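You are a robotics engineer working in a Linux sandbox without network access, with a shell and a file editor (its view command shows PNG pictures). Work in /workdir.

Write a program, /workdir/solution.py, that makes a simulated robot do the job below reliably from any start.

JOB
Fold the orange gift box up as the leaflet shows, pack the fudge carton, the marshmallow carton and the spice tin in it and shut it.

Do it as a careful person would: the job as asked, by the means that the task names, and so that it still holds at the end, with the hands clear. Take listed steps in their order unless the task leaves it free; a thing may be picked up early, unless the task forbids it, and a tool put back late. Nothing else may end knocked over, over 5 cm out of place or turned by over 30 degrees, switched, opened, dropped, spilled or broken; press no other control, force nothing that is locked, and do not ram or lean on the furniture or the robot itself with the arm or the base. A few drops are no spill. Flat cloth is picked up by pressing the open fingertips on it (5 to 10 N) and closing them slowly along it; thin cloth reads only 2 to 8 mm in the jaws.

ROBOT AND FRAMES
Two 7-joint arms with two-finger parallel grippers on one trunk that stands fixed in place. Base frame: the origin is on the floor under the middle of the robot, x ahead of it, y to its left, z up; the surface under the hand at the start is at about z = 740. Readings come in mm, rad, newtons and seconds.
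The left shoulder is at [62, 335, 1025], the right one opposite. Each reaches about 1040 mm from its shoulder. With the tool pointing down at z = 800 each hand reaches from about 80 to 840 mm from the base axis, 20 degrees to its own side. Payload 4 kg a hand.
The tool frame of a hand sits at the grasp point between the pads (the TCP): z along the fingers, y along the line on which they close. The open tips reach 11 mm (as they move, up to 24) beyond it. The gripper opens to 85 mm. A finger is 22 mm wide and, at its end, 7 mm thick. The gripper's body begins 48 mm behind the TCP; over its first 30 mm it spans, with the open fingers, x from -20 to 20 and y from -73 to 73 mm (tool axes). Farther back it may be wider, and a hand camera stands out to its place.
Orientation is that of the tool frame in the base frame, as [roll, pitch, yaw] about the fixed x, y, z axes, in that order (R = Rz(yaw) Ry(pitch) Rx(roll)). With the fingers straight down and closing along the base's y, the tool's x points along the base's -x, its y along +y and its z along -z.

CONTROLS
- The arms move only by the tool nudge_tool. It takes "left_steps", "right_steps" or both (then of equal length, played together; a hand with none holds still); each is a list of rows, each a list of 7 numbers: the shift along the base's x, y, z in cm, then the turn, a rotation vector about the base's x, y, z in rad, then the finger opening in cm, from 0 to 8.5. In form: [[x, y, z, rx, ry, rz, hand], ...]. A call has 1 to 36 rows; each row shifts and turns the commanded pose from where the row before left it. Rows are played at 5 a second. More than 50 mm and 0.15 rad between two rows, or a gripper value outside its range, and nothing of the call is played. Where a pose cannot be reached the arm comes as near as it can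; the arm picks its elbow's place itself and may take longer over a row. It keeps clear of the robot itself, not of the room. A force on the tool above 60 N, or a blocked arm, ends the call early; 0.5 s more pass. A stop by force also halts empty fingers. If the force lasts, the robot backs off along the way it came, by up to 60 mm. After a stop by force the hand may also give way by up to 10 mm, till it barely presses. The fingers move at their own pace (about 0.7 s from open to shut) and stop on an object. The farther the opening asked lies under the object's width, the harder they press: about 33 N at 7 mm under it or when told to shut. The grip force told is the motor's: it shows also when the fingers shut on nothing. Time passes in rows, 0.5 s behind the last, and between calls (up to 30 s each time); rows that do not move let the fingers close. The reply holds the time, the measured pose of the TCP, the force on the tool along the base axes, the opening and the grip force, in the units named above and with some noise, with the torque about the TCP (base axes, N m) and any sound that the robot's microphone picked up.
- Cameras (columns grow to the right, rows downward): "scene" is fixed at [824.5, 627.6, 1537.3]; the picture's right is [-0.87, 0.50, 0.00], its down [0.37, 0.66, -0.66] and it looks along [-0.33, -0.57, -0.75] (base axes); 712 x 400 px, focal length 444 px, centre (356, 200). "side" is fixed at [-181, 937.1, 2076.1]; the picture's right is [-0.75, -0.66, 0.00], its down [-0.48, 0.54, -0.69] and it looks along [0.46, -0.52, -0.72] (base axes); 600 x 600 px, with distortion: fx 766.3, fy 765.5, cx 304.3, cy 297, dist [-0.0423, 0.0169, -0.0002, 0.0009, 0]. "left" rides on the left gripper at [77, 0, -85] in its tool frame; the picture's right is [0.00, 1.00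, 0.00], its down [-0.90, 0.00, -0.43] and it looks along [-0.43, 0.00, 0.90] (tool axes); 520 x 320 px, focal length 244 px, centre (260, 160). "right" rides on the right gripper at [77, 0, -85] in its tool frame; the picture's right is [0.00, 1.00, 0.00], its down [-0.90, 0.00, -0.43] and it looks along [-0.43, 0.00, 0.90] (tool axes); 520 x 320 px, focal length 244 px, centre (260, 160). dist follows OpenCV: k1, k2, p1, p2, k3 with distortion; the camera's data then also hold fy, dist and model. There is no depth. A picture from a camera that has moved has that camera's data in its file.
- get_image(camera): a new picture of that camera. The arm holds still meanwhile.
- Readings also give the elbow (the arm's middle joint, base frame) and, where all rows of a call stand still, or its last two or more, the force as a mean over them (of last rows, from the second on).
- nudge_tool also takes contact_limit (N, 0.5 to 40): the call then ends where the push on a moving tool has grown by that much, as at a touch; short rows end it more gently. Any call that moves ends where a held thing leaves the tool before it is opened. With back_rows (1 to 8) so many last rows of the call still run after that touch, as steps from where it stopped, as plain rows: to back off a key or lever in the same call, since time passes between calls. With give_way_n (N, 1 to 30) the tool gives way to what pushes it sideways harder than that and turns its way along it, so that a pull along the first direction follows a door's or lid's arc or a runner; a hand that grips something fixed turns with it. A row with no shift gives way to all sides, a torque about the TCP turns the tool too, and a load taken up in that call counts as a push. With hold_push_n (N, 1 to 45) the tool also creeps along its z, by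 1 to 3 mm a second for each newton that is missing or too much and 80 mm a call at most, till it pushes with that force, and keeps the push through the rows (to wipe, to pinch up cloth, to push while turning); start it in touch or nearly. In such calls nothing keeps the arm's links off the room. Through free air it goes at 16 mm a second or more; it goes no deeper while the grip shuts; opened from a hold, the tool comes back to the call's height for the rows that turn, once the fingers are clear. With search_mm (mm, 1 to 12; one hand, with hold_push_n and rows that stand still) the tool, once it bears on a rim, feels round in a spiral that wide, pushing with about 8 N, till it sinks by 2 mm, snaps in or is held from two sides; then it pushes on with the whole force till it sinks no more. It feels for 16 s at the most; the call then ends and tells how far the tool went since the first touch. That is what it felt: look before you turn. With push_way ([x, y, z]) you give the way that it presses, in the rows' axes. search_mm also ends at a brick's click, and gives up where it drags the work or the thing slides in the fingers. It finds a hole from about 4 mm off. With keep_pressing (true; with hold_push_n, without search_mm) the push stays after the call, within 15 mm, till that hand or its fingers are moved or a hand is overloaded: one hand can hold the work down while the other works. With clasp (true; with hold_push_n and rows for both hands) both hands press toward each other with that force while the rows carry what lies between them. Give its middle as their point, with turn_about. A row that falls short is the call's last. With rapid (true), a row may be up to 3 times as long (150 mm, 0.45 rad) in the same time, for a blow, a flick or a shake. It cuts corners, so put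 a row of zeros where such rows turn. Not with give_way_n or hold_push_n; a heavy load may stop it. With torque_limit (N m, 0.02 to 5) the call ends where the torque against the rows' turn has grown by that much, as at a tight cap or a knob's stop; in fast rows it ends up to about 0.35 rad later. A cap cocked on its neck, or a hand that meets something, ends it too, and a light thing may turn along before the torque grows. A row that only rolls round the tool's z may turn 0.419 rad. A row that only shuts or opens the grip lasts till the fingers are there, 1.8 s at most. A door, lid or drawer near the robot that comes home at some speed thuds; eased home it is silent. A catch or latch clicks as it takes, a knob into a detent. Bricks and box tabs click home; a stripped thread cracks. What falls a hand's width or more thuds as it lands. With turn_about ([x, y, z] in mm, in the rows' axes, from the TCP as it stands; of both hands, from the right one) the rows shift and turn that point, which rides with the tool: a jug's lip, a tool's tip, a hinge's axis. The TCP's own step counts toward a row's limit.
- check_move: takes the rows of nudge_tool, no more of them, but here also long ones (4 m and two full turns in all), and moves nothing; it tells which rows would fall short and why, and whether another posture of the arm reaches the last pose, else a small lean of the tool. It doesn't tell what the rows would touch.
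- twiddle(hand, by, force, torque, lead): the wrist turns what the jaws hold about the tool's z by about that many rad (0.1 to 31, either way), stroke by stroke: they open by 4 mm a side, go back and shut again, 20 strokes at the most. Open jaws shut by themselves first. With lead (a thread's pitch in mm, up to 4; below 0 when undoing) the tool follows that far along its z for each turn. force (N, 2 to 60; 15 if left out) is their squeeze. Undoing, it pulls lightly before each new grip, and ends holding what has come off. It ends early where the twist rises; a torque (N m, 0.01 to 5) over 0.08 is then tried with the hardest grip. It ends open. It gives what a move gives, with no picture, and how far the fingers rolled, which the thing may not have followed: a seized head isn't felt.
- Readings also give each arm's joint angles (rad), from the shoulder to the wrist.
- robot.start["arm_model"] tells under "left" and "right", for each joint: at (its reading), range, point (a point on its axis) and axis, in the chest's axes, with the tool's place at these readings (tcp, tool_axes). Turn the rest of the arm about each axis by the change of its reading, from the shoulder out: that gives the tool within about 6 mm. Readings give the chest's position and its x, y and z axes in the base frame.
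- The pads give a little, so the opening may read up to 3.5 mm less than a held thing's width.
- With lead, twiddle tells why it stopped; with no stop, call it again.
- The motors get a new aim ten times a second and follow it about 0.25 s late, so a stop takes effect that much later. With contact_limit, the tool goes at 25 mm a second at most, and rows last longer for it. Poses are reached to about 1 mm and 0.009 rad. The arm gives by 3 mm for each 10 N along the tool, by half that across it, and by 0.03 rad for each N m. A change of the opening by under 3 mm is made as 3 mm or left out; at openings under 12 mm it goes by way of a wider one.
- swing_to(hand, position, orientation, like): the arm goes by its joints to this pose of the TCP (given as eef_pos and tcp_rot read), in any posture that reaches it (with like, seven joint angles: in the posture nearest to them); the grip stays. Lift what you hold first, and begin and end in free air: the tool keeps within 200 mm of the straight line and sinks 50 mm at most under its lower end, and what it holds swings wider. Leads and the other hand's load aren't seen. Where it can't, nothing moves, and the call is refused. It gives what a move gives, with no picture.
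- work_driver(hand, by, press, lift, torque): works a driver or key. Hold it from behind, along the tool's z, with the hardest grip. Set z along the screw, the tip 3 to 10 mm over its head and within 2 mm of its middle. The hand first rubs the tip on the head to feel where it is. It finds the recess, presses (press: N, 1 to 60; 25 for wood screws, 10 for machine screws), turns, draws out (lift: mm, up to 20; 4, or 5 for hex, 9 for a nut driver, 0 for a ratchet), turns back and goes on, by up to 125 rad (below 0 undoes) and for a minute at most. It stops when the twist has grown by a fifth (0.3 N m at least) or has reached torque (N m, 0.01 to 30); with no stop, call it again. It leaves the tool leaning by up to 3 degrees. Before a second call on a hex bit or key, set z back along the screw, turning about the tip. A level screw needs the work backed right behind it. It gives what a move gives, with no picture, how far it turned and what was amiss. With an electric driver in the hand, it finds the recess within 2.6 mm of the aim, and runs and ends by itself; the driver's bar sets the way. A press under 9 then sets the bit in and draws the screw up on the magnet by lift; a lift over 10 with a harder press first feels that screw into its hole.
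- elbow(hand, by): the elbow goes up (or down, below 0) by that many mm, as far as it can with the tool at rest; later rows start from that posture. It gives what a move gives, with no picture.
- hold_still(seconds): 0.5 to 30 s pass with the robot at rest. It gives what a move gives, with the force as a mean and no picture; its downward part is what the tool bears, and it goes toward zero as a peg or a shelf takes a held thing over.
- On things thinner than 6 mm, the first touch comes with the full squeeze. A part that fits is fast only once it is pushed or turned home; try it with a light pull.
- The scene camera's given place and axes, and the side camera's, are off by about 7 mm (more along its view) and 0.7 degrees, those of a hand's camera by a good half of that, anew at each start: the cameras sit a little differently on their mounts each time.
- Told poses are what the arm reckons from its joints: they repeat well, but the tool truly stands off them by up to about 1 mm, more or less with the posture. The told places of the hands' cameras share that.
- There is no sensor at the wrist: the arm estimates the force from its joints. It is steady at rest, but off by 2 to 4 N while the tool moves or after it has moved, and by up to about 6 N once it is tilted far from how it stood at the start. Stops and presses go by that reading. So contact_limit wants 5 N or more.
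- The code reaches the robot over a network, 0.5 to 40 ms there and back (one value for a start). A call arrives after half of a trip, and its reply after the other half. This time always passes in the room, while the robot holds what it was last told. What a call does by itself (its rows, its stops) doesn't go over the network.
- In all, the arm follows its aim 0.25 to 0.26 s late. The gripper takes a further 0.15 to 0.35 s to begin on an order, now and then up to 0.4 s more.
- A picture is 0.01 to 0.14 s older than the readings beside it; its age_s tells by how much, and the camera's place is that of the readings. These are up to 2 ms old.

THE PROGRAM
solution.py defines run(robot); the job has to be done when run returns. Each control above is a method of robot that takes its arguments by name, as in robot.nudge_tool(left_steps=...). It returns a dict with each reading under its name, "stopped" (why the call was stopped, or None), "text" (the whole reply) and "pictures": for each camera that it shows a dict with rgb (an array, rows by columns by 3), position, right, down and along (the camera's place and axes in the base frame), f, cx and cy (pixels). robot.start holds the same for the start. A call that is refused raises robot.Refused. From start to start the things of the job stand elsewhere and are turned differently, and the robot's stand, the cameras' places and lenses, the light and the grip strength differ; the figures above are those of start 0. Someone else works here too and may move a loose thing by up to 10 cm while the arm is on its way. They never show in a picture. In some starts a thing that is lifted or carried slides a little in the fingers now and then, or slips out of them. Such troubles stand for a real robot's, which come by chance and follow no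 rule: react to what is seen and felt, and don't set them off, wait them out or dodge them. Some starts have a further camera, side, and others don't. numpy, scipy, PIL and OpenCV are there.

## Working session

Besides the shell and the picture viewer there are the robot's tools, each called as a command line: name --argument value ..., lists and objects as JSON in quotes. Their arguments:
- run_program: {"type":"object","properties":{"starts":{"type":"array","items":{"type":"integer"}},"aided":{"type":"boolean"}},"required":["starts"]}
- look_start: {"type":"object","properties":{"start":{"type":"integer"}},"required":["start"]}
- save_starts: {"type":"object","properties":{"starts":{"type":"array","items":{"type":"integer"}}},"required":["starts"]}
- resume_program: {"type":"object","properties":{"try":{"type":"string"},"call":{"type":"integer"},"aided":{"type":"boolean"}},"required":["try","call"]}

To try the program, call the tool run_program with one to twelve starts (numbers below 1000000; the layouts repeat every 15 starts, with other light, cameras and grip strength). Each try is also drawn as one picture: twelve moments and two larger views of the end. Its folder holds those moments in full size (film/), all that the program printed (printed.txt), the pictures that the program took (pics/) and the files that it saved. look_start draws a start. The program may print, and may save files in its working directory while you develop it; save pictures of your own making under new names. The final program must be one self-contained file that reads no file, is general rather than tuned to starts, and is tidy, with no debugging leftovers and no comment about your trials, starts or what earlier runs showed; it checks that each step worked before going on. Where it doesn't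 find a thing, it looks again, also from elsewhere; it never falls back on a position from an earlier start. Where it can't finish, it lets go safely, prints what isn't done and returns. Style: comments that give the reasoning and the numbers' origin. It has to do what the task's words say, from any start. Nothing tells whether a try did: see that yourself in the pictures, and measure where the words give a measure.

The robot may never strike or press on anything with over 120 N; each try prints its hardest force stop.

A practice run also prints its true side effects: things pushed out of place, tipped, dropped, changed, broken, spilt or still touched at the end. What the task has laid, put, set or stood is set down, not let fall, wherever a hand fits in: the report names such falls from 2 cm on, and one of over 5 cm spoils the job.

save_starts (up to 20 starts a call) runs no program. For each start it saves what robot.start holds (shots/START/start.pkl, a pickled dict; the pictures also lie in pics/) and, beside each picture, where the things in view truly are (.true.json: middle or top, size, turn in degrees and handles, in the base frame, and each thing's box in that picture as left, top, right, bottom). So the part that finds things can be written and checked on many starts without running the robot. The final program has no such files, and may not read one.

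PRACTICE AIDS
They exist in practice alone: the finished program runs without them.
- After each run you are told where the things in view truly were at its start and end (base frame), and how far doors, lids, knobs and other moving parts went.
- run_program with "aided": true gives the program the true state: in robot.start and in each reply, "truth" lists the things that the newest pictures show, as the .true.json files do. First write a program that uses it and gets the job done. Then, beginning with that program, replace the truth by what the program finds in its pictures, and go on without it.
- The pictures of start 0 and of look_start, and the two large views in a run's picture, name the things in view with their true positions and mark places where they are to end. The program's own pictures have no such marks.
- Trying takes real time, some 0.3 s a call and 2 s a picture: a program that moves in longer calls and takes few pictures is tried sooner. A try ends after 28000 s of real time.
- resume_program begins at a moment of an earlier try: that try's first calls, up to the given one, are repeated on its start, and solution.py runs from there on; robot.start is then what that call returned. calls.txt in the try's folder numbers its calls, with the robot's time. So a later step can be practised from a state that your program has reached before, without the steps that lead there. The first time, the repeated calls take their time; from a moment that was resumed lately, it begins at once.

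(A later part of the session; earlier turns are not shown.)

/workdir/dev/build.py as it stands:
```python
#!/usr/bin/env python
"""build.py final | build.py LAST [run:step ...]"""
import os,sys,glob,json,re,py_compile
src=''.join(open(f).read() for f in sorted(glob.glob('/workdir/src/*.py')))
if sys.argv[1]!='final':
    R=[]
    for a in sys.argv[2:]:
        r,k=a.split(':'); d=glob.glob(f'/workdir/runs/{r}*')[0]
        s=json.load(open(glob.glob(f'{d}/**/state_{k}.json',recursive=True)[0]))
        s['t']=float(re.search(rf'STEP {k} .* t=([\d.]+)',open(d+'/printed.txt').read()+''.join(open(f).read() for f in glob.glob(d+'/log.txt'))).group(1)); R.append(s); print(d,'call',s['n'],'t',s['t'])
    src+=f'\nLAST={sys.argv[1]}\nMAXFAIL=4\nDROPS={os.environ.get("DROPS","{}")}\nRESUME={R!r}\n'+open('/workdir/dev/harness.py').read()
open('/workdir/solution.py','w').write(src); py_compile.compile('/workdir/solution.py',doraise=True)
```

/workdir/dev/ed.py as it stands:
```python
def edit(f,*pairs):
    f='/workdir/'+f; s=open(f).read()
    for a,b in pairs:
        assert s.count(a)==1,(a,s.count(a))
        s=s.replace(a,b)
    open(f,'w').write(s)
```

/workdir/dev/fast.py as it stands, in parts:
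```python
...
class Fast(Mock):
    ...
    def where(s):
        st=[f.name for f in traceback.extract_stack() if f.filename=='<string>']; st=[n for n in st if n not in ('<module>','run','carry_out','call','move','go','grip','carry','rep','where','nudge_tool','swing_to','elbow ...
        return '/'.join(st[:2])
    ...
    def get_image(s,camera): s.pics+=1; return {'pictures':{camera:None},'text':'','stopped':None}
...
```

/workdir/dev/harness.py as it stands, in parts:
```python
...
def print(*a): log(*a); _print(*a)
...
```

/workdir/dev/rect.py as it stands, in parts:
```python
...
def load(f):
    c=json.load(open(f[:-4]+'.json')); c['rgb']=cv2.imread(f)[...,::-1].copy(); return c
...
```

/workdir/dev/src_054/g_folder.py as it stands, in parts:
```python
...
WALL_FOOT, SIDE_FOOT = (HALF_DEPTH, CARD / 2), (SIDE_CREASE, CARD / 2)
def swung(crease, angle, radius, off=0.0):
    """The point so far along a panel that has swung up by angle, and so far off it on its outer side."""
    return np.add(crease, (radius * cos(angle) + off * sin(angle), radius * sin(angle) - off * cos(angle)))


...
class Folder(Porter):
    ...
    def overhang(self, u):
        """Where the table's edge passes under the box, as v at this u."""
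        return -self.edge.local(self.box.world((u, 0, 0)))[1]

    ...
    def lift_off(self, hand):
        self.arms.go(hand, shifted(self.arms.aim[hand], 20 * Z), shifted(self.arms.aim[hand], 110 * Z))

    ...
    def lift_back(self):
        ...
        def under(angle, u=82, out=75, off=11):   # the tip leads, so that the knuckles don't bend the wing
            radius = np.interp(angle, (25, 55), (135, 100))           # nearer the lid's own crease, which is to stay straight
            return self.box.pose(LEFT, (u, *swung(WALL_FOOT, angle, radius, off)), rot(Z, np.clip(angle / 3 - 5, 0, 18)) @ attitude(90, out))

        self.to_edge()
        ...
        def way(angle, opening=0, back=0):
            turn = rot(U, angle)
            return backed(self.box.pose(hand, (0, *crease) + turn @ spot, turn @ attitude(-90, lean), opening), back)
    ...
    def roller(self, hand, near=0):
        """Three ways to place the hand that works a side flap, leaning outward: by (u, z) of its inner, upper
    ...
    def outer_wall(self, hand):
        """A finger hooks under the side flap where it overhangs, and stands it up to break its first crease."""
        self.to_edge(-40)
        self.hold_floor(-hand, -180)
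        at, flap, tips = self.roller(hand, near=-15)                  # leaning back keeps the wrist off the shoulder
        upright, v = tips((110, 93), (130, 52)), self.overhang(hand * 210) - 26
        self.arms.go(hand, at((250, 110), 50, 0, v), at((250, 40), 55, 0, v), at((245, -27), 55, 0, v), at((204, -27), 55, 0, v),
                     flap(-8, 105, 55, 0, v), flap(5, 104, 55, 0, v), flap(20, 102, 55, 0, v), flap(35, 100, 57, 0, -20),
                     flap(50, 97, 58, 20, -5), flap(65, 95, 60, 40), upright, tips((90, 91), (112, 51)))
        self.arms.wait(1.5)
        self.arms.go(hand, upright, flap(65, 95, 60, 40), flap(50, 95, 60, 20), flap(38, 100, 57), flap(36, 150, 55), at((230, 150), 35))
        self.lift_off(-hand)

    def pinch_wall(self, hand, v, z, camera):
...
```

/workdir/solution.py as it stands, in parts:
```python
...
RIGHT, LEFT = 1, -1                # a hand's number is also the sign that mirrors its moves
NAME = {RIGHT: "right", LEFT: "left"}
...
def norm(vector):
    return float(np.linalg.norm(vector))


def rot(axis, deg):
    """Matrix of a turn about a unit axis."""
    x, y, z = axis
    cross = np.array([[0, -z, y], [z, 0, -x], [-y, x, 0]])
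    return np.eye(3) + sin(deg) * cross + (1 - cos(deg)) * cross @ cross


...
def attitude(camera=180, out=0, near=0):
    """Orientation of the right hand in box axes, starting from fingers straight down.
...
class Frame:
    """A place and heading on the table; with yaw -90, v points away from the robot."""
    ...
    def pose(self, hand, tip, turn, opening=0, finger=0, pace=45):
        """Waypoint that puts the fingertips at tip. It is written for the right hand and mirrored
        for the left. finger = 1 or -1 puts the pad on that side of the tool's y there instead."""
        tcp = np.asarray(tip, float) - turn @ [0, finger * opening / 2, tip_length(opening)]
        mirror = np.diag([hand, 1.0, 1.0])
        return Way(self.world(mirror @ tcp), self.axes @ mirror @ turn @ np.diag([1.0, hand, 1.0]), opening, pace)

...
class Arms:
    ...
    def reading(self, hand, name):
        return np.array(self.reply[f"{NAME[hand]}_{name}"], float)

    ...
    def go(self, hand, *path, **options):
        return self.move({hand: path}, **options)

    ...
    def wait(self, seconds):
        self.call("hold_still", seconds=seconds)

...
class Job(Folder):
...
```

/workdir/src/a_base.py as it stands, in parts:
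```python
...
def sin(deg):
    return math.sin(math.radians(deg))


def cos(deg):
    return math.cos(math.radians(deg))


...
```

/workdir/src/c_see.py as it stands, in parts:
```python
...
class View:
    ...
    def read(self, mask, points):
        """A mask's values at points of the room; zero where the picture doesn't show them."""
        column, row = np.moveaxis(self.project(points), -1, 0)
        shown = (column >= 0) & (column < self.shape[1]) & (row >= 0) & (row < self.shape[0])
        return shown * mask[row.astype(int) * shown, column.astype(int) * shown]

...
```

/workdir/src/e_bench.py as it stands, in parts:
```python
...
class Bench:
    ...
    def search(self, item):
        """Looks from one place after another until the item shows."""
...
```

resume_program --try "067_start115" --call 208 --aided true

```text
start 115: the program ran to its end; ended at 412 s after 19 calls; force stops 0; side effects: gift box is still touched; picture: runs/069_start115/film.png
truly, at the start (base frame, mm): orange gift box middle [528.0, -129.0, 741.0], turned 20.0 degrees; fudge carton middle [555.0, 225.0, 755.0], turned 89.0 degrees; orange gift box inside top [527.0, -125.0, 743.0], turned 20.0 degrees; marshmallow carton middle [700.0, 321.0, 756.0], turned 127.0 degrees; spice tin middle [698.0, -303.0, 756.0], turned 106.0 degrees; orange gift box front wall middle [559.0, -213.0, 741.0], turned to 0.0 degrees (shut 90.0, open 0.0); orange gift box left front ear middle [444.0, -255.0, 741.0], turned to -0.0 degrees (shut 90.0, open 0.0); orange gift box left outer wall middle [408.0, -173.0, 741.0], turned to 0.0 degrees (shut 90.0, open 0.0); orange gift box left wall top middle [378.0, -184.0, 741.0], turned to 0.0 degrees (shut 90.0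, open 0.0); orange gift box back wall middle [497.0, -44.0, 741.0], turned to -0.0 degrees (shut 90.0, open 0.0); orange gift box left inner wall middle [348.0, -195.0, 741.0], turned to 0.0 degrees (shut 90.0, open 0.0); orange gift box left back ear middle [382.0, -87.0, 741.0], turned to 0.0 degrees (shut 90.0, open 0.0); orange gift box right front ear middle [674.0, -170.0, 741.0], turned to -0.0 degrees (shut 90.0, open 0.0); orange gift box right outer wall middle [648.0, -84.0, 741.0], turned to 0.0 degrees (shut 90.0, open 0.0); orange gift box tuck flap middle [436.0, 120.0, 741.0], turned to -0.0 degrees (shut 90.0, open 0.0); orange gift box right wall top middle [678.0, -73.0, 741.0], turned to 0.0 degrees (shut 90.0, open 0.0)
truly, at the end (base frame, mm): orange gift box middle [310.0, 40.0, 741.0], turned -90.0 degrees; fudge carton middle [548.0, 400.0, 755.0], turned 90.0 degrees; orange gift box inside top [314.0, 40.0, 743.0], turned -90.0 degrees; marshmallow carton middle [670.0, 400.0, 756.0], turned 126.0 degrees; spice tin middle [670.0, -399.0, 756.0], turned 106.0 degrees; orange gift box right inner wall middle [310.0, -152.0, 743.0], turned to 0.2 degrees (shut 90.0, open 0.0); orange gift box left front ear middle [264.0, 134.0, 777.0], turned to 91.8 degrees (shut 90.0, open 0.0); orange gift box front wall middle [238.0, 40.0, 768.0], turned to 68.8 degrees (shut 90.0, open 0.0); orange gift box back wall middle [382.0, 40.0, 768.0], turned to 67.3 degrees (shut 90.0, open 0.0); orange gift box left back ear middle [357.0, 136.0, 778.0], turned to 86.4 degrees (shut 90.0, open 0.0); orange gift box left outer wall middle [310.0, 157.0, 763.0], turned to 48.3 degrees (shut 90.0, open 0.0); orange gift box right wall top middle [310.0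, -120.0, 742.0], turned to 0.3 degrees (shut 90.0, open 0.0); orange gift box left wall top middle [310.0, 179.0, 787.0], turned to 1.3 degrees (shut 90.0, open 0.0); orange gift box right outer wall middle [310.0, -88.0, 742.0], turned to 0.9 degrees (shut 90.0, open 0.0); orange gift box right front ear middle [264.0, -55.0, 777.0], turned to 90.3 degrees (shut 90.0, open 0.0); orange gift box right back ear middle [357.0, -55.0, 778.0], turned to 90.6 degrees (shut 90.0, open 0.0)
truly, parts that move: orange gift box front wall turns from 90 (shut) to 0 (open) degrees: 0 at the start, 0 to 133 on the way, 68.8 at the end; orange gift box left front ear turns from 90 (shut) to 0 (open) degrees: -0 at the start, -0 to 161.5 on the way, 91.8 at the end; orange gift box left outer wall turns from 90 (shut) to 0 (open) degrees: 0 at the start, -0.2 to 94.2 on the way, 48.3 at the end; orange gift box left wall top turns from 90 (shut) to 0 (open) degrees: 0 at the start, 0 to 6.8 on the way, 1.3 at the end; orange gift box back wall turns from 90 (shut) to 0 (open) degrees: -0 at the start, -1.1 to 134 on the way, 67.3 at the end; orange gift box left inner wall turns from 90 (shut) to 0 (open) degrees: 0 at the start, 0 to 5.2 on the way, 1.4 at the end; orange gift box left back ear turns from 90 (shut) to 0 (open) degrees: 0 at the start, -0.5 to 152.2 on the way, 86.4 at the end; orange gift box right front ear turns from 90 (shut) to 0 (open) degrees: -0 at the start, -0 to 159 on the way, 90.3 at the end
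start R [ 419.9 -143.4 1005. ] [-0.9 -0.6  1.2] L [-2.6  3.8 31. ] 0.084 [ 0.34  0.24  0.39  1.94 -0.78  1.15 -2.01]
(250, 110, 50) R [ 266.7 -227.9  865.4] [-0.1 -0.4  1.2] L [-2.4  3.6 31.5] 0.084 [-0.1   0.67  0.53  2.39 -0.9   1.25 -1.81]
(250, 40, 55) R [ 266.3 -229.1  793.9] [0.4 0.7 2.1] L [-2.6  3.4 31.5] 0.084 [-0.22  0.98  0.43  2.36 -1.05  1.2  -1.53]
(245, -10, 55) R [ 266.8 -224.3  744.5] [ 0.  -0.7  1.8] L [-2.5  3.  31.1] 0.084 [-0.24  1.13  0.37  2.32 -1.16  1.15 -1.43]
(245, -27, 55) R [ 266.9 -224.4  726.9] [-0.5 -0.5  2.2] L [-2.6  3.2 31.5] 0.084 [-0.24  1.18  0.37  2.3  -1.19  1.15 -1.4 ]
(225, -27, 55) R [ 266.6 -204.3  726.9] [ 0.  -1.2  2.3] L [-2.6  3.  31.2] 0.084 [-0.2   1.18  0.33  2.33 -1.25  1.13 -1.38]
(204, -27, 55) R [ 266.3 -183.7  727.2] [ 0.1 -0.6  1.1] L [-2.7  3.2 31.1] 0.084 [-0.16  1.19  0.3   2.35 -1.32  1.11 -1.37]
-30 R [ 266.2 -182.9  724.3] [-1.5  0.4  2.7] L [-2.5  3.  31.1] 0.084 [-0.16  1.19  0.29  2.35 -1.33  1.11 -1.36]
-33 R [ 265.9 -183.5  722.9] [-3.7  0.2  6.6] L [-2.4  3.1 31.3] 0.084 [-0.16  1.2   0.29  2.36 -1.34  1.1  -1.35]
-36 R [ 265.3 -183.9  720.5] [-7.5 -1.9 11.5] L [-2.2  3.  31.4] 0.084 [-0.16  1.2   0.29  2.36 -1.36  1.1  -1.33]
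('dv', 2) R [ 268.1 -183.2  727.2] [-2.5 -0.4  1.4] L [-2.4  3.  31.3] 0.084 [-0.16  1.18  0.29  2.35 -1.32  1.11 -1.37]
('dv', 4) R [ 268.6 -183.2  727.6] [-7.2 -0.4  1.5] L [-2.2  2.8 31.1] 0.084 [-0.16  1.18  0.29  2.35 -1.32  1.11 -1.38]
('dv', 6) R [ 268.8 -183.3  727.5] [-10.9  -2.    3. ] L [-2.2  2.9 31.2] 0.082 [-0.16  1.18  0.29  2.35 -1.33  1.11 -1.37]
('dv', -3) R [ 264.  -183.1  727.2] [0.  0.1 1.7] L [-2.3  2.8 31.2] 0.084 [-0.16  1.19  0.29  2.36 -1.33  1.11 -1.36]
('dv', -6) R [ 260.9 -183.2  726.7] [-0.3 -0.5  2. ] L [-2.5  3.  31.8] 0.082 [-0.17  1.19  0.3   2.37 -1.33  1.1  -1.34]
('dv', -9) R [ 257.5 -183.7  726.8] [ 0.3 -0.9  1.7] L [-2.1  2.6 31.6] 0.084 [-0.17  1.2   0.3   2.37 -1.33  1.1  -1.33]
('dv', -12) R [ 254.8 -183.8  727. ] [ 0.4 -0.7  0.5] L [-2.3  2.7 31.3] 0.084 [-0.18  1.2   0.3   2.38 -1.33  1.1  -1.32]
('dv', -15) R [ 252.1 -183.6  727.2] [ 0.5 -0.5  0.7] L [-2.2  2.7 31.3] 0.084 [-0.18  1.2   0.3   2.39 -1.34  1.1  -1.31]
```

```bash
cd /workdir && python - <<'E'
import sys; sys.path.insert(0,'dev')
from ed import edit
edit('src/g_folder.py',
('''        upright, v = tips((110, 93), (130, 52)), self.overhang(hand * 210) - 26
        self.arms.go(hand, at((250, 110), 50, 0, v), at((250, 40), 55, 0, v), at((245, -27), 55, 0, v), at((204, -27), 55, 0, v),
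                     flap(-8, 105, 55, 0, v), flap(5, 104, 55, 0, v), flap(20, 102, 55, 0, v), flap(35, 100, 57, 0, -20),
''','''        v = self.overhang(hand * 210) - 32                            # the hand's body then clears the table's edge by 8 mm
        upright = tips((110, 93), (130, 52))
        self.arms.go(hand, at((250, 110), 50, 0, v), at((250, 40), 55, 0, v), at((245, -22), 55, 0, v)._replace(pace=25),
                     flap(-8, 105, 55, 0, v)._replace(pace=25), flap(5, 104, 55, 0, v), flap(20, 102, 55, 0, v), flap(35, 100, 57, 0, -20),
'''),
('''            return self.box.pose(LEFT, (u, *swung(WALL_FOOT, angle, radius, off)), rot(Z, np.clip(angle / 3 - 5, 0, 18)) @ attitude(90, out))
''','''            turn = rot(Z, np.clip(angle / 3 - 5, 0, 18)) @ attitude(90, out)
            return self.box.pose(LEFT, (u, *swung(WALL_FOOT, angle, radius, off)), turn)
'''),
('''        self.arms.go(hand, upright, flap(65, 95, 60, 40), flap(50, 95, 60, 20), flap(38, 100, 57), flap(36, 150, 55), at((230, 150), 35))
''','''        self.arms.go(hand, upright, flap(65, 95, 60, 40), flap(50, 95, 60, 20), flap(38, 100, 57), flap(36, 150, 55),
                     at((230, 150), 35))
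'''))
edit('src/g_folder.py',
('''        self.arms.go(hand, at((250, 110), 50, 0, v), at((250, 40), 55, 0, v), at((245, -22), 55, 0, v)._replace(pace=25),
                     flap(-8, 105, 55, 0, v)._replace(pace=25), flap(5, 104, 55, 0, v), flap(20, 102, 55, 0, v), flap(35, 100, 57, 0, -20),
''','''        past_edge = [way._replace(pace=25) for way in (at((245, -22), 55, 0, v), flap(-8, 105, 55, 0, v))]
        self.arms.go(hand, at((250, 110), 50, 0, v), at((250, 40), 55, 0, v), *past_edge,
                     flap(5, 104, 55, 0, v), flap(20, 102, 55, 0, v), flap(35, 100, 57, 0, -20),
'''))
E
grep -n -A16 "def outer_wall" src/g_folder.py; cat src/*.py > solution.py && cat >> solution.py <<'E'
def run(robot):
    np.set_printoptions(precision=2, suppress=True, linewidth=200)
    j=Job(robot); j.box=Frame(309.3,40); j.edge=Frame(289,0); a=j.arms
    for h in NAME: a.aim[h]=a.aim[h]._replace(opening=0)
    def say(t): print(t,'R',a.reading(RIGHT,'eef_pos'),a.reading(RIGHT,'force'))
    at,flap,tips=j.roller(RIGHT,near=-15); v=j.overhang(210)-32
    try:
        a.go(RIGHT,at((250,110),50,0,v),at((250,40),55,0,v),at((245,-22),55,0,v)._replace(pace=25)); say('down')
        for dv in (4,6,8,10,12):
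            a.go(RIGHT,at((245,-22),55,0,v+dv)); say(('dv',dv))
            if norm(a.reading(RIGHT,'force'))>6: break
        a.go(RIGHT,at((245,-22),55,0,v)); hand=RIGHT
        upright = tips((110, 93), (130, 52))
        a.go(hand,flap(-8, 105, 55, 0, v)._replace(pace=25),flap(5, 104, 55, 0, v), flap(20, 102, 55, 0, v)); say('20')
        robot.get_image(camera='scene'); robot.get_image(camera='right')
        a.go(hand,flap(35, 100, 57, 0, -20),flap(50, 97, 58, 20, -5), flap(65, 95, 60, 40), upright, tips((90, 91), (112, 51))); a.wait(1.5)
        a.go(hand, upright, flap(65, 95, 60, 40), flap(50, 95, 60, 20), flap(38, 100, 57), flap(36, 150, 55),at((230, 150), 35)); j.lift_off(LEFT)
        robot.get_image(camera='scene')
    except Trouble as t: print(t); say('end')
E
```

```text
291:    def outer_wall(self, hand):
292-        """A finger hooks under the side flap where it overhangs, and stands it up to break its first crease."""
293-        self.to_edge(-40)
294-        self.hold_floor(-hand, -180)
295-        at, flap, tips = self.roller(hand, near=-15)                  # leaning back keeps the wrist off the shoulder
296-        v = self.overhang(hand * 210) - 32                            # the hand's body then clears the table's edge by 8 mm
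297-        upright = tips((110, 93), (130, 52))
298-        past_edge = [way._replace(pace=25) for way in (at((245, -22), 55, 0, v), flap(-8, 105, 55, 0, v))]
299-        self.arms.go(hand, at((250, 110), 50, 0, v), at((250, 40), 55, 0, v), *past_edge,
300-                     flap(5, 104, 55, 0, v), flap(20, 102, 55, 0, v), flap(35, 100, 57, 0, -20),
301-                     flap(50, 97, 58, 20, -5), flap(65, 95, 60, 40), upright, tips((90, 91), (112, 51)))
302-        self.arms.wait(1.5)
303-        self.arms.go(hand, upright, flap(65, 95, 60, 40), flap(50, 95, 60, 20), flap(38, 100, 57), flap(36, 150, 55),
304-                     at((230, 150), 35))
305-        self.lift_off(-hand)
306-
307-    def pinch_wall(self, hand, v, z, camera):
```

resume_program --try "067_start115" --call 208 --aided true

```text
start 115: the program ran to its end; ended at 410 s after 15 calls; force stops 0; side effects: none; picture: runs/070_start115/film.png
truly, at the start (base frame, mm): orange gift box middle [528.0, -129.0, 741.0], turned 20.0 degrees; fudge carton middle [555.0, 225.0, 755.0], turned 89.0 degrees; orange gift box inside top [527.0, -125.0, 743.0], turned 20.0 degrees; marshmallow carton middle [700.0, 321.0, 756.0], turned 127.0 degrees; spice tin middle [698.0, -303.0, 756.0], turned 106.0 degrees; orange gift box front wall middle [559.0, -213.0, 741.0], turned to 0.0 degrees (shut 90.0, open 0.0); orange gift box left front ear middle [444.0, -255.0, 741.0], turned to -0.0 degrees (shut 90.0, open 0.0); orange gift box left outer wall middle [408.0, -173.0, 741.0], turned to 0.0 degrees (shut 90.0, open 0.0); orange gift box left wall top middle [378.0, -184.0, 741.0], turned to 0.0 degrees (shut 90.0, open 0.0); orange gift box back wall middle [497.0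, -44.0, 741.0], turned to -0.0 degrees (shut 90.0, open 0.0); orange gift box left inner wall middle [348.0, -195.0, 741.0], turned to 0.0 degrees (shut 90.0, open 0.0); orange gift box left back ear middle [382.0, -87.0, 741.0], turned to 0.0 degrees (shut 90.0, open 0.0); orange gift box right front ear middle [674.0, -170.0, 741.0], turned to -0.0 degrees (shut 90.0, open 0.0); orange gift box right outer wall middle [648.0, -84.0, 741.0], turned to 0.0 degrees (shut 90.0, open 0.0); orange gift box tuck flap middle [436.0, 120.0, 741.0], turned to -0.0 degrees (shut 90.0, open 0.0); orange gift box right wall top middle [678.0, -73.0, 741.0], turned to 0.0 degrees (shut 90.0, open 0.0)
truly, at the end (base frame, mm): orange gift box middle [310.0, 40.0, 741.0], turned -90.0 degrees; fudge carton middle [548.0, 400.0, 755.0], turned 90.0 degrees; orange gift box inside top [314.0, 40.0, 743.0], turned -90.0 degrees; marshmallow carton middle [670.0, 400.0, 756.0], turned 126.0 degrees; spice tin middle [670.0, -399.0, 756.0], turned 106.0 degrees; orange gift box lid middle [417.0, 40.0, 850.0], turned to 0.0 degrees (shut 90.0, open 0.0); orange gift box left front ear middle [264.0, 134.0, 777.0], turned to 91.8 degrees (shut 90.0, open 0.0); orange gift box left back ear middle [357.0, 137.0, 778.0], turned to 86.4 degrees (shut 90.0, open 0.0); orange gift box front wall middle [238.0, 40.0, 768.0], turned to 68.8 degrees (shut 90.0, open 0.0); orange gift box back wall middle [382.0, 40.0, 768.0], turned to 67.3 degrees (shut 90.0, open 0.0); orange gift box left lid wing middle [413.0, 148.0, 854.0], turned to 13.3 degrees (shut 90.0, open 0.0); orange gift box right inner wall middle [310.0, -120.0, 812.0], turned to 1.4 degrees (shut 90.0, open 0.0); orange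 gift box left wall top middle [310.0, 179.0, 787.0], turned to 1.3 degrees (shut 90.0, open 0.0); orange gift box left outer wall middle [310.0, 158.0, 763.0], turned to 48.2 degrees (shut 90.0, open 0.0); orange gift box left inner wall middle [310.0, 199.0, 812.0], turned to 1.4 degrees (shut 90.0, open 0.0); orange gift box tuck flap middle [449.0, 40.0, 929.0], turned to -0.0 degrees (shut 90.0, open 0.0)
truly, parts that move: orange gift box front wall turns from 90 (shut) to 0 (open) degrees: 0 at the start, 0 to 68.8 on the way, 68.8 at the end; orange gift box left front ear turns from 90 (shut) to 0 (open) degrees: -0 at the start, -0 to 91.9 on the way, 91.8 at the end; orange gift box left outer wall turns from 90 (shut) to 0 (open) degrees: 0 at the start, 0 to 48.3 on the way, 48.2 at the end; orange gift box left wall top turns from 90 (shut) to 0 (open) degrees: 0 at the start, 0 to 1.4 on the way, 1.3 at the end; orange gift box back wall turns from 90 (shut) to 0 (open) degrees: -0 at the start, -0 to 67.3 on the way, 67.3 at the end; orange gift box left inner wall turns from 90 (shut) to 0 (open) degrees: 0 at the start, 0 to 1.4 on the way, 1.4 at the end; orange gift box left back ear turns from 90 (shut) to 0 (open) degrees: 0 at the start, 0 to 86.4 on the way, 86.4 at the end; orange gift box right front ear turns from 90 (shut) to 0 (open) degrees: -0 at the start, -0 to 100.3 on the way, 90.5 at the end
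down R [ 260.2 -224.3  731.1] [0.6 1.  2.1]
('dv', 4) R [ 264.7 -224.2  731.7] [0.5 0.6 1.3]
('dv', 6) R [ 266.9 -224.1  731.7] [0.  0.4 1.2]
('dv', 8) R [ 268.7 -224.   731.7] [-0.5  0.9  1.6]
('dv', 10) R [ 269.7 -223.9  732.2] [-2.9  1.   1.1]
('dv', 12) R [ 270.  -223.8  732.2] [-6.3  0.3  1.4]
20 R [ 260.2 -176.1  781.4] [ 1.  -0.9  0. ]
```

```bash
cd /workdir && cat > dev/clear.py <<'E'
import json,sys,glob,re,math,collections,numpy as np
from scipy.spatial.transform import Rotation as R
def tipl(o): return 24-math.sqrt(57**2-36)+math.sqrt(57**2-(o/2-6)**2)
def pts(o):
    P={}
    t=tipl(o)
    P['link']=[(x,s*(a+(b-a)*k),t-40+(-62-(t-40))*k) for x in (-19.5,-10,0,10,19.5) for s in (1,-1) for a,b in ((o/2+16,50+o/4),(o/2+4,15)) for k in np.linspace(0,1,8)]
    P['cyl']=[(r*math.cos(a),r*math.sin(a),z) for a in np.linspace(0,6.28,36) for z,r in ((-82,38),(-100,38),(-140,40),(-170,46),(-250,46),(-310,48))]
    P['cam']=[(77+x,y,-85+z) for x in (-16,16) for y in (-18,18) for z in (-25,8)]
    return {k:np.array(v) for k,v in P.items()}
res=collections.defaultdict(list)
for f in sys.argv[1:]:
    J=json.load(open(f+'/joints.json')); m=re.search(r'edge ([\d.]+)',open(f+'/log.txt').read())
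    if not m: continue
    edge=float(m.group(1)); best={}
    for a,j in zip(J,J[1:]):
        if j['control']!='nudge_tool': continue
        for h,n in (('1','right'),('-1','left')):
            rows=j['args'].get(n+'_steps')
            if not rows: continue
            p=np.array(a['p'][h]); T=R.from_euler('xyz',a['r'][h]); path=[]
            for r in rows:
                p=p+np.array(r[:3])*10; T=R.from_rotvec(r[3:6])*T; path.append((p,T,r[6]*10))
            off=np.array(j['p'][h])-p
            if np.linalg.norm(off)>12: continue
            for i,(p,T,o) in enumerate(path):
                if p[2]>900: continue
                for k,P in pts(o).items():
                    W=p+off*(i+1)/len(path)+T.apply(P); dx,dz=edge-W[:,0],W[:,2]-740
                    d=np.where((dx>0)&(dz>0),np.hypot(dx,dz),np.maximum(dx,dz)).min()
                    key=(j['fn'],j['line'],n,k); best[key]=min(best.get(key,99),d)
    for k,d in best.items(): res[k].append(d)
for k,v in sorted(res.items(),key=lambda kv:min(kv[1])):
    if min(v)<12: print(k,'min %.1f med %.1f n %d'%(min(v),np.median(v),len(v)))
E
python dev/clear.py runs/054_start*
```

```text
('outer_wall', 1218, 'right', 'link') min -2.8 med -0.9 n 12
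('outer_wall', 1218, 'left', 'link') min -1.3 med -0.6 n 12
('outer_wall', 1218, 'right', 'cyl') min 0.4 med 1.3 n 12
('outer_wall', 1218, 'left', 'cyl') min 0.9 med 1.7 n 12
```

```bash
cd /workdir && python dev/build.py final && diff solution.py dev/final_067.py | head -40; cp solution.py dev/final_071.py; awk 'length>135{print FILENAME": "FNR": "length}' solution.py
```

```text
1200,1201c1200
<             turn = rot(Z, np.clip(angle / 3 - 5, 0, 18)) @ attitude(90, out)
<             return self.box.pose(LEFT, (u, *swung(WALL_FOOT, angle, radius, off)), turn)
---
>             return self.box.pose(LEFT, (u, *swung(WALL_FOOT, angle, radius, off)), rot(Z, np.clip(angle / 3 - 5, 0, 18)) @ attitude(90, out))
1277,1281c1276,1278
<         v = self.overhang(hand * 210) - 32                            # the hand's body then clears the table's edge by 8 mm
<         upright = tips((110, 93), (130, 52))
<         past_edge = [way._replace(pace=25) for way in (at((245, -22), 55, 0, v), flap(-8, 105, 55, 0, v))]
<         self.arms.go(hand, at((250, 110), 50, 0, v), at((250, 40), 55, 0, v), *past_edge,
<                      flap(5, 104, 55, 0, v), flap(20, 102, 55, 0, v), flap(35, 100, 57, 0, -20),
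---
>         upright, v = tips((110, 93), (130, 52)), self.overhang(hand * 210) - 26
>         self.arms.go(hand, at((250, 110), 50, 0, v), at((250, 40), 55, 0, v), at((245, -27), 55, 0, v), at((204, -27), 55, 0, v),
>                      flap(-8, 105, 55, 0, v), flap(5, 104, 55, 0, v), flap(20, 102, 55, 0, v), flap(35, 100, 57, 0, -20),
1284,1285c1281
<         self.arms.go(hand, upright, flap(65, 95, 60, 40), flap(50, 95, 60, 20), flap(38, 100, 57), flap(36, 150, 55),
<                      at((230, 150), 35))
---
>         self.arms.go(hand, upright, flap(65, 95, 60, 40), flap(50, 95, 60, 20), flap(38, 100, 57), flap(36, 150, 55), at((230, 150), 35))
```

run_program --starts '[124,125,126,127,128,129,130,131,132,133,134,135]'

```text
start 124: the program ran to its end; ended at 840 s after 391 calls; force stops 0; side effects: none; picture: runs/071_start124/film.png
truly, at the start (base frame, mm): orange gift box middle [591.0, -22.0, 741.0], turned -95.0 degrees; fudge carton middle [772.0, 188.0, 755.0], turned 84.0 degrees; orange gift box inside top [595.0, -22.0, 743.0], turned -95.0 degrees; marshmallow carton middle [680.0, 263.0, 756.0], turned -137.0 degrees; spice tin middle [566.0, -516.0, 756.0], turned 52.0 degrees; orange gift box right inner wall middle [576.0, -213.0, 741.0], turned to 0.0 degrees (shut 90.0, open 0.0); orange gift box right front ear middle [492.0, -136.0, 741.0], turned to -0.0 degrees (shut 90.0, open 0.0); orange gift box right wall top middle [578.0, -181.0, 741.0], turned to 0.0 degrees (shut 90.0, open 0.0); orange gift box right outer wall middle [581.0, -149.0, 741.0], turned to 0.0 degrees (shut 90.0, open 0.0); orange gift box left front ear middle [512.0, 107.0, 741.0], turned to -0.0 degrees (shut 90.0, open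 0.0); orange gift box left wall top middle [604.0, 138.0, 741.0], turned to 0.0 degrees (shut 90.0, open 0.0); orange gift box left inner wall middle [607.0, 169.0, 741.0], turned to 0.0 degrees (shut 90.0, open 0.0); orange gift box left outer wall middle [602.0, 105.0, 741.0], turned to 0.0 degrees (shut 90.0, open 0.0); orange gift box right back ear middle [670.0, -151.0, 741.0], turned to 0.0 degrees (shut 90.0, open 0.0); orange gift box front wall middle [501.0, -14.0, 741.0], turned to 0.0 degrees (shut 90.0, open 0.0); orange gift box left back ear middle [690.0, 93.0, 741.0], turned to 0.0 degrees (shut 90.0, open 0.0)
truly, at the end (base frame, mm): orange gift box middle [518.0, -5.0, 741.0], turned -92.0 degrees; fudge carton middle [516.0, 44.0, 758.0], turned -2.0 degrees; marshmallow carton middle [514.0, -8.0, 759.0], turned -2.0 degrees; spice tin middle [505.0, -58.0, 759.0], turned 111.0 degrees; orange gift box right wall top middle [515.0, -100.0, 800.0], turned to 80.5 degrees (shut 90.0, open 0.0); orange gift box left wall top middle [522.0, 90.0, 800.0], turned to 90.2 degrees (shut 90.0, open 0.0); orange gift box right lid wing middle [515.0, -92.0, 776.0], turned to 89.0 degrees (shut 90.0, open 0.0); orange gift box right outer wall middle [514.0, -103.0, 771.0], turned to 89.6 degrees (shut 90.0, open 0.0); orange gift box left lid wing middle [521.0, 82.0, 776.0], turned to 88.9 degrees (shut 90.0, open 0.0); orange gift box left outer wall middle [522.0, 93.0, 771.0], turned to 89.5 degrees (shut 90.0, open 0.0); orange gift box right inner wall middle [515.0, -96.0, 772.0], turned to 98.7 degrees (shut 90.0, open 0.0); orange gift box left inner wall middle [522.0, 86.0, 771.0], turned to 89.1 degrees (shut 90.0, open 0.0); orange gift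 box right back ear middle [548.0, -101.0, 769.0], turned to 89.6 degrees (shut 90.0, open 0.0); orange gift box left front ear middle [487.0, 91.0, 770.0], turned to 89.6 degrees (shut 90.0, open 0.0); orange gift box left back ear middle [555.0, 89.0, 769.0], turned to 89.6 degrees (shut 90.0, open 0.0); orange gift box lid middle [519.0, -5.0, 797.0], turned to 90.7 degrees (shut 90.0, open 0.0)
truly, parts that move: orange gift box right inner wall turns from 90 (shut) to 0 (open) degrees: 0 at the start, 0 to 108.6 on the way, 98.7 at the end; orange gift box right front ear turns from 90 (shut) to 0 (open) degrees: -0 at the start, -0 to 160.6 on the way, 89.5 at the end; orange gift box right wall top turns from 90 (shut) to 0 (open) degrees: 0 at the start, 0 to 99.3 on the way, 80.5 at the end; orange gift box right outer wall turns from 90 (shut) to 0 (open) degrees: 0 at the start, 0 to 93.9 on the way, 89.6 at the end; orange gift box left front ear turns from 90 (shut) to 0 (open) degrees: -0 at the start, -0 to 164.8 on the way, 89.6 at the end; orange gift box left wall top turns from 90 (shut) to 0 (open) degrees: 0 at the start, 0 to 99 on the way, 90.2 at the end; orange gift box left inner wall turns from 90 (shut) to 0 (open) degrees: 0 at the start, 0 to 109.8 on the way, 89.1 at the end; orange gift box left outer wall turns from 90 (shut) to 0 (open) degrees: 0 at the start, 0 to 93.4 on the way, 89.5 at the end
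The box is folded, packed and shut.

start 125: the program ran to its end; ended at 886 s after 433 calls; force stops 0; side effects: none; picture: runs/071_start125/film.png
truly, at the start (base frame, mm): orange gift box middle [591.0, -35.0, 741.0], turned 128.0 degrees; fudge carton middle [722.0, 240.0, 755.0], turned 146.0 degrees; orange gift box inside top [587.0, -38.0, 743.0], turned 128.0 degrees; marshmallow carton middle [610.0, 344.0, 756.0], turned -61.0 degrees; spice tin middle [704.0, -400.0, 756.0], turned -47.0 degrees; orange gift box right inner wall middle [472.0, 115.0, 741.0], turned to 0.0 degrees (shut 90.0, open 0.0); orange gift box right wall top middle [491.0, 90.0, 741.0], turned to 0.0 degrees (shut 90.0, open 0.0); orange gift box right front ear middle [585.0, 116.0, 741.0], turned to -0.0 degrees (shut 90.0, open 0.0); orange gift box right outer wall middle [512.0, 65.0, 741.0], turned to 0.0 degrees (shut 90.0, open 0.0); orange gift box lid middle [450.0, -146.0, 741.0], turned to -0.0 degrees (shut 90.0, open 0.0); orange gift box tuck flap middle [383.0, -199.0, 741.0], turned to -0.0 degrees (shut 90.0, open 0.0); orange gift box right back ear middle [445.0, 6.0, 741.0], turned to 0.0 degrees (shut 90.0, open 0.0); orange gift box right lid wing middle [382.0, -62.0, 741.0], turned to 0.0 degrees (shut 90.0, open 0.0); orange gift box left lid wing middle [516.0, -232.0, 741.0], turned to 0.0 degrees (shut 90.0, open 0.0); orange gift box back wall middle [519.0, -91.0, 741.0], turned to -0.0 degrees (shut 90.0, open 0.0); orange gift box front wall middle [661.0, 21.0, 741.0], turned to 0.0 degrees (shut 90.0, open 0.0)
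truly, at the end (base frame, mm): orange gift box middle [511.0, -7.0, 741.0], turned -94.0 degrees; fudge carton middle [511.0, 43.0, 758.0], turned -3.0 degrees; orange gift box inside top [515.0, -8.0, 743.0], turned -94.0 degrees; marshmallow carton middle [505.0, -8.0, 759.0], turned 177.0 degrees; spice tin middle [495.0, -59.0, 759.0], turned -4.0 degrees; orange gift box right wall top middle [505.0, -102.0, 800.0], turned to 82.7 degrees (shut 90.0, open 0.0); orange gift box left wall top middle [518.0, 88.0, 800.0], turned to 90.0 degrees (shut 90.0, open 0.0); orange gift box right lid wing middle [505.0, -95.0, 776.0], turned to 89.0 degrees (shut 90.0, open 0.0); orange gift box right outer wall middle [505.0, -106.0, 771.0], turned to 89.6 degrees (shut 90.0, open 0.0); orange gift box right inner wall middle [505.0, -99.0, 772.0], turned to 96.5 degrees (shut 90.0, open 0.0); orange gift box right back ear middle [539.0, -104.0, 769.0], turned to 89.6 degrees (shut 90.0, open 0.0); orange gift box left lid wing middle [517.0, 80.0, 776.0], turned to 88.9 degrees (shut 90.0, open 0.0); orange gift box left outer wall middle [518.0, 91.0, 771.0], turned to 89.5 degrees (shut 90.0, open 0.0); orange gift box left inner wall middle [517.0, 84.0, 771.0], turned to 89.2 degrees (shut 90.0, open 0.0); orange gift box right front ear middle [471.0, -100.0, 770.0], turned to 89.5 degrees (shut 90.0, open 0.0); orange gift box left front ear middle [483.0, 90.0, 770.0], turned to 89.5 degrees (shut 90.0, open 0.0)
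truly, parts that move: orange gift box right inner wall turns from 90 (shut) to 0 (open) degrees: 0 at the start, 0 to 109 on the way, 96.5 at the end; orange gift box right wall top turns from 90 (shut) to 0 (open) degrees: 0 at the start, 0 to 99.3 on the way, 82.7 at the end; orange gift box right front ear turns from 90 (shut) to 0 (open) degrees: -0 at the start, -0 to 157.9 on the way, 89.5 at the end; orange gift box right outer wall turns from 90 (shut) to 0 (open) degrees: 0 at the start, 0 to 93.5 on the way, 89.6 at the end; orange gift box lid turns from 90 (shut) to 0 (open) degrees: -0 at the start, -5.1 to 91 on the way, 91 at the end; orange gift box tuck flap turns from 90 (shut) to 0 (open) degrees: -0 at the start, -0.9 to 123.3 on the way, 88.6 at the end; orange gift box right back ear turns from 90 (shut) to 0 (open) degrees: 0 at the start, 0 to 158.2 on the way, 89.6 at the end; orange gift box right lid wing turns from 90 (shut) to 0 (open) degrees: 0 at the start, -1.3 to 150 on the way, 89 at the end
move the things to be packed aside: the fingers met something on their way down to the marshmallow carton
move the things to be packed aside: not done yet
The box is folded, packed and shut.

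start 126: the program ran to its end; ended at 897 s after 427 calls; force stops 0; side effects: none; picture: runs/071_start126/film.png
truly, at the start (base frame, mm): orange gift box middle [610.0, 6.0, 741.0], turned -92.0 degrees; fudge carton middle [821.0, 184.0, 755.0], turned -10.0 degrees; orange gift box inside top [614.0, 6.0, 743.0], turned -92.0 degrees; marshmallow carton middle [567.0, 359.0, 756.0], turned -35.0 degrees; spice tin middle [783.0, -246.0, 756.0], turned -118.0 degrees; orange gift box right front ear middle [516.0, -113.0, 741.0], turned to -0.0 degrees (shut 90.0, open 0.0); orange gift box right inner wall middle [602.0, -186.0, 741.0], turned to 0.0 degrees (shut 90.0, open 0.0); orange gift box right wall top middle [604.0, -154.0, 741.0], turned to 0.0 degrees (shut 90.0, open 0.0); orange gift box right outer wall middle [605.0, -122.0, 741.0], turned to 0.0 degrees (shut 90.0, open 0.0); orange gift box left front ear middle [526.0, 132.0, 741.0], turned to -0.0 degrees (shut 90.0, open 0.0); orange gift box left inner wall middle [618.0, 197.0, 741.0], turned to 0.0 degrees (shut 90.0, open 0.0); orange gift box right back ear middle [694.0, -120.0, 741.0], turned to 0.0 degrees (shut 90.0, open 0.0); orange gift box front wall middle [520.0, 10.0, 741.0], turned to 0.0 degrees (shut 90.0, open 0.0); orange gift box left wall top middle [617.0, 166.0, 741.0], turned to 0.0 degrees (shut 90.0, open 0.0); orange gift box left outer wall middle [616.0, 133.0, 741.0], turned to 0.0 degrees (shut 90.0, open 0.0); orange gift box back wall middle [701.0, 2.0, 741.0], turned to -0.0 degrees (shut 90.0, open 0.0)
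truly, at the end (base frame, mm): orange gift box middle [562.0, 1.0, 741.0], turned -92.0 degrees; fudge carton middle [560.0, 52.0, 758.0], turned 178.0 degrees; orange gift box inside top [566.0, 1.0, 743.0], turned -92.0 degrees; marshmallow carton middle [556.0, 1.0, 759.0], turned 178.0 degrees; spice tin middle [548.0, -50.0, 759.0], turned -74.0 degrees; orange gift box right wall top middle [558.0, -94.0, 800.0], turned to 83.6 degrees (shut 90.0, open 0.0); orange gift box left wall top middle [565.0, 96.0, 800.0], turned to 87.4 degrees (shut 90.0, open 0.0); orange gift box right lid wing middle [558.0, -86.0, 776.0], turned to 89.0 degrees (shut 90.0, open 0.0); orange gift box right outer wall middle [558.0, -97.0, 771.0], turned to 89.6 degrees (shut 90.0, open 0.0); orange gift box right inner wall middle [558.0, -90.0, 772.0], turned to 95.7 degrees (shut 90.0, open 0.0); orange gift box left lid wing middle [565.0, 88.0, 776.0], turned to 88.9 degrees (shut 90.0, open 0.0); orange gift box left outer wall middle [566.0, 100.0, 771.0], turned to 89.5 degrees (shut 90.0, open 0.0); orange gift box right back ear middle [592.0, -95.0, 769.0], turned to 89.6 degrees (shut 90.0, open 0.0); orange gift box left inner wall middle [565.0, 92.0, 771.0], turned to 91.8 degrees (shut 90.0, open 0.0); orange gift box right front ear middle [524.0, -93.0, 770.0], turned to 89.5 degrees (shut 90.0, open 0.0); orange gift box left front ear middle [531.0, 97.0, 770.0], turned to 89.5 degrees (shut 90.0, open 0.0)
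truly, parts that move: orange gift box right front ear turns from 90 (shut) to 0 (open) degrees: -0 at the start, -0 to 158.4 on the way, 89.5 at the end; orange gift box right inner wall turns from 90 (shut) to 0 (open) degrees: 0 at the start, 0 to 108.3 on the way, 95.7 at the end; orange gift box right wall top turns from 90 (shut) to 0 (open) degrees: 0 at the start, 0 to 99.3 on the way, 83.6 at the end; orange gift box right outer wall turns from 90 (shut) to 0 (open) degrees: 0 at the start, 0 to 93.6 on the way, 89.6 at the end; orange gift box left front ear turns from 90 (shut) to 0 (open) degrees: -0 at the start, -0 to 164.8 on the way, 89.5 at the end; orange gift box left inner wall turns from 90 (shut) to 0 (open) degrees: 0 at the start, 0 to 113.6 on the way, 91.8 at the end; orange gift box right back ear turns from 90 (shut) to 0 (open) degrees: 0 at the start, -0.1 to 157.3 on the way, 89.6 at the end; orange gift box front wall turns from 90 (shut) to 0 (open) degrees: 0 at the start, 0 to 130.3 on the way, 89.3 at the end
move the things to be packed aside: the fudge carton is not squarely between the fingers
move the things to be packed aside: not done yet
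The box is folded, packed and shut.

start 127: the program ran to its end; ended at 893 s after 408 calls; force stops 0; side effects: none; picture: runs/071_start127/film.png
truly, at the start (base frame, mm): orange gift box middle [570.0, -131.0, 741.0], turned 48.0 degrees; fudge carton middle [487.0, 185.0, 755.0], turned 51.0 degrees; orange gift box inside top [567.0, -128.0, 743.0], turned 48.0 degrees; marshmallow carton middle [620.0, 148.0, 756.0], turned 151.0 degrees; spice tin middle [540.0, -448.0, 756.0], turned -135.0 degrees; orange gift box left outer wall middle [484.0, -225.0, 741.0], turned to -0.0 degrees (shut 90.0, open 0.0); orange gift box left wall top middle [462.0, -249.0, 741.0], turned to 0.0 degrees (shut 90.0, open 0.0); orange gift box left inner wall middle [441.0, -273.0, 741.0], turned to 0.0 degrees (shut 90.0, open 0.0); orange gift box left front ear middle [554.0, -282.0, 741.0], turned to -0.0 degrees (shut 90.0, open 0.0); orange gift box left back ear middle [422.0, -161.0, 741.0], turned to 0.0 degrees (shut 90.0, open 0.0); orange gift box right lid wing middle [509.0, 71.0, 742.0], turned to 0.0 degrees (shut 90.0, open 0.0); orange gift box tuck flap middle [374.0, 47.0, 742.0], turned to -0.0 degrees (shut 90.0, open 0.0); orange gift box lid middle [437.0, -10.0, 742.0], turned to 0.0 degrees (shut 90.0, open 0.0); orange gift box front wall middle [637.0, -192.0, 741.0], turned to 0.0 degrees (shut 90.0, open 0.0); orange gift box back wall middle [503.0, -70.0, 741.0], turned to 0.0 degrees (shut 90.0, open 0.0); orange gift box right back ear middle [586.0, 19.0, 741.0], turned to 0.0 degrees (shut 90.0, open 0.0)
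truly, at the end (base frame, mm): orange gift box middle [511.0, -4.0, 741.0], turned -96.0 degrees; fudge carton middle [519.0, 45.0, 758.0], turned -6.0 degrees; orange gift box inside top [515.0, -5.0, 743.0], turned -96.0 degrees; marshmallow carton middle [506.0, -5.0, 759.0], turned -6.0 degrees; spice tin middle [494.0, -56.0, 759.0], turned -87.0 degrees; orange gift box right wall top middle [502.0, -99.0, 800.0], turned to 90.4 degrees (shut 90.0, open 0.0); orange gift box left wall top middle [521.0, 90.0, 800.0], turned to 80.4 degrees (shut 90.0, open 0.0); orange gift box right lid wing middle [502.0, -91.0, 776.0], turned to 88.9 degrees (shut 90.0, open 0.0); orange gift box right outer wall middle [501.0, -102.0, 771.0], turned to 89.5 degrees (shut 90.0, open 0.0); orange gift box right back ear middle [535.0, -102.0, 769.0], turned to 89.6 degrees (shut 90.0, open 0.0); orange gift box left lid wing middle [520.0, 83.0, 776.0], turned to 89.0 degrees (shut 90.0, open 0.0); orange gift box left outer wall middle [521.0, 94.0, 771.0], turned to 89.6 degrees (shut 90.0, open 0.0); orange gift box right inner wall middle [502.0, -95.0, 771.0], turned to 88.9 degrees (shut 90.0, open 0.0); orange gift box left inner wall middle [521.0, 86.0, 772.0], turned to 98.8 degrees (shut 90.0, open 0.0); orange gift box left front ear middle [487.0, 94.0, 770.0], turned to 89.5 degrees (shut 90.0, open 0.0); orange gift box left back ear middle [555.0, 87.0, 769.0], turned to 89.6 degrees (shut 90.0, open 0.0)
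truly, parts that move: orange gift box left outer wall turns from 90 (shut) to 0 (open) degrees: -0 at the start, -0 to 93.2 on the way, 89.6 at the end; orange gift box left wall top turns from 90 (shut) to 0 (open) degrees: 0 at the start, 0 to 85.1 on the way, 80.4 at the end; orange gift box left inner wall turns from 90 (shut) to 0 (open) degrees: 0 at the start, 0 to 112.1 on the way, 98.8 at the end; orange gift box left front ear turns from 90 (shut) to 0 (open) degrees: -0 at the start, -0 to 164.4 on the way, 89.5 at the end; orange gift box left back ear turns from 90 (shut) to 0 (open) degrees: 0 at the start, -1.1 to 148.7 on the way, 89.6 at the end; orange gift box right lid wing turns from 90 (shut) to 0 (open) degrees: 0 at the start, -0.9 to 148.3 on the way, 88.9 at the end; orange gift box tuck flap turns from 90 (shut) to 0 (open) degrees: -0 at the start, -0.3 to 127.1 on the way, 88.6 at the end; orange gift box lid turns from 90 (shut) to 0 (open) degrees: 0 at the start, -5.2 to 91 on the way, 91 at the end
The box is folded, packed and shut.

start 128: the program ran to its end; ended at 911 s after 427 calls; force stops 0; side effects: none; picture: runs/071_start128/film.png
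truly, at the start (base frame, mm): orange gift box middle [605.0, -31.0, 741.0], turned -73.0 degrees; fudge carton middle [649.0, 268.0, 755.0], turned 103.0 degrees; orange gift box inside top [609.0, -30.0, 743.0], turned -73.0 degrees; marshmallow carton middle [875.0, 201.0, 756.0], turned -179.0 degrees; spice tin middle [768.0, -248.0, 756.0], turned 25.0 degrees; orange gift box left inner wall middle [551.0, 153.0, 741.0], turned to 0.0 degrees (shut 90.0, open 0.0); orange gift box left wall top middle [560.0, 122.0, 741.0], turned to 0.0 degrees (shut 90.0, open 0.0); orange gift box left outer wall middle [569.0, 91.0, 741.0], turned to 0.0 degrees (shut 90.0, open 0.0); orange gift box left front ear middle [485.0, 61.0, 741.0], turned to -0.0 degrees (shut 90.0, open 0.0); orange gift box left back ear middle [656.0, 111.0, 741.0], turned to 0.0 degrees (shut 90.0, open 0.0); orange gift box right front ear middle [555.0, -174.0, 741.0], turned to -0.0 degrees (shut 90.0, open 0.0); orange gift box front wall middle [519.0, -57.0, 741.0], turned to 0.0 degrees (shut 90.0, open 0.0); orange gift box left lid wing middle [748.0, 124.0, 741.0], turned to 0.0 degrees (shut 90.0, open 0.0); orange gift box back wall middle [692.0, -5.0, 741.0], turned to -0.0 degrees (shut 90.0, open 0.0); orange gift box right outer wall middle [642.0, -153.0, 741.0], turned to 0.0 degrees (shut 90.0, open 0.0); orange gift box right wall top middle [651.0, -184.0, 741.0], turned to 0.0 degrees (shut 90.0, open 0.0)
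truly, at the end (base frame, mm): orange gift box middle [554.0, -2.0, 741.0], turned -96.0 degrees; fudge carton middle [557.0, 45.0, 758.0], turned -5.0 degrees; orange gift box inside top [558.0, -3.0, 743.0], turned -96.0 degrees; marshmallow carton middle [547.0, -6.0, 759.0], turned -5.0 degrees; spice tin middle [538.0, -53.0, 759.0], turned 73.0 degrees; orange gift box right wall top middle [544.0, -97.0, 800.0], turned to 81.9 degrees (shut 90.0, open 0.0); orange gift box left wall top middle [563.0, 93.0, 800.0], turned to 90.2 degrees (shut 90.0, open 0.0); orange gift box right lid wing middle [545.0, -89.0, 776.0], turned to 89.0 degrees (shut 90.0, open 0.0); orange gift box right outer wall middle [544.0, -100.0, 771.0], turned to 89.6 degrees (shut 90.0, open 0.0); orange gift box right inner wall middle [545.0, -93.0, 772.0], turned to 97.3 degrees (shut 90.0, open 0.0); orange gift box right back ear middle [578.0, -100.0, 769.0], turned to 89.6 degrees (shut 90.0, open 0.0); orange gift box left lid wing middle [562.0, 85.0, 776.0], turned to 88.9 degrees (shut 90.0, open 0.0); orange gift box left outer wall middle [563.0, 96.0, 771.0], turned to 89.5 degrees (shut 90.0, open 0.0); orange gift box left inner wall middle [562.0, 89.0, 771.0], turned to 89.1 degrees (shut 90.0, open 0.0); orange gift box left front ear middle [528.0, 96.0, 770.0], turned to 89.5 degrees (shut 90.0, open 0.0); orange gift box right front ear middle [510.0, -93.0, 770.0], turned to 89.5 degrees (shut 90.0, open 0.0)
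truly, parts that move: orange gift box left inner wall turns from 90 (shut) to 0 (open) degrees: 0 at the start, 0 to 113.8 on the way, 89.1 at the end; orange gift box left wall top turns from 90 (shut) to 0 (open) degrees: 0 at the start, 0 to 94.9 on the way, 90.2 at the end; orange gift box left outer wall turns from 90 (shut) to 0 (open) degrees: 0 at the start, 0 to 93.8 on the way, 89.5 at the end; orange gift box left front ear turns from 90 (shut) to 0 (open) degrees: -0 at the start, -0 to 163.7 on the way, 89.5 at the end; orange gift box left back ear turns from 90 (shut) to 0 (open) degrees: 0 at the start, -1 to 149.2 on the way, 89.5 at the end; orange gift box right front ear turns from 90 (shut) to 0 (open) degrees: -0 at the start, -0 to 162.8 on the way, 89.5 at the end; orange gift box front wall turns from 90 (shut) to 0 (open) degrees: 0 at the start, 0 to 129.5 on the way, 89.1 at the end; orange gift box left lid wing turns from 90 (shut) to 0 (open) degrees: 0 at the start, -1.2 to 150.5 on the way, 88.9 at the end
move the things to be packed aside: the spice tin has slipped from the fingers
move the things to be packed aside: not done yet
The box is folded, packed and shut.

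start 129: the program ran to its end; ended at 850 s after 394 calls; force stops 0; side effects: none; picture: runs/071_start129/film.png
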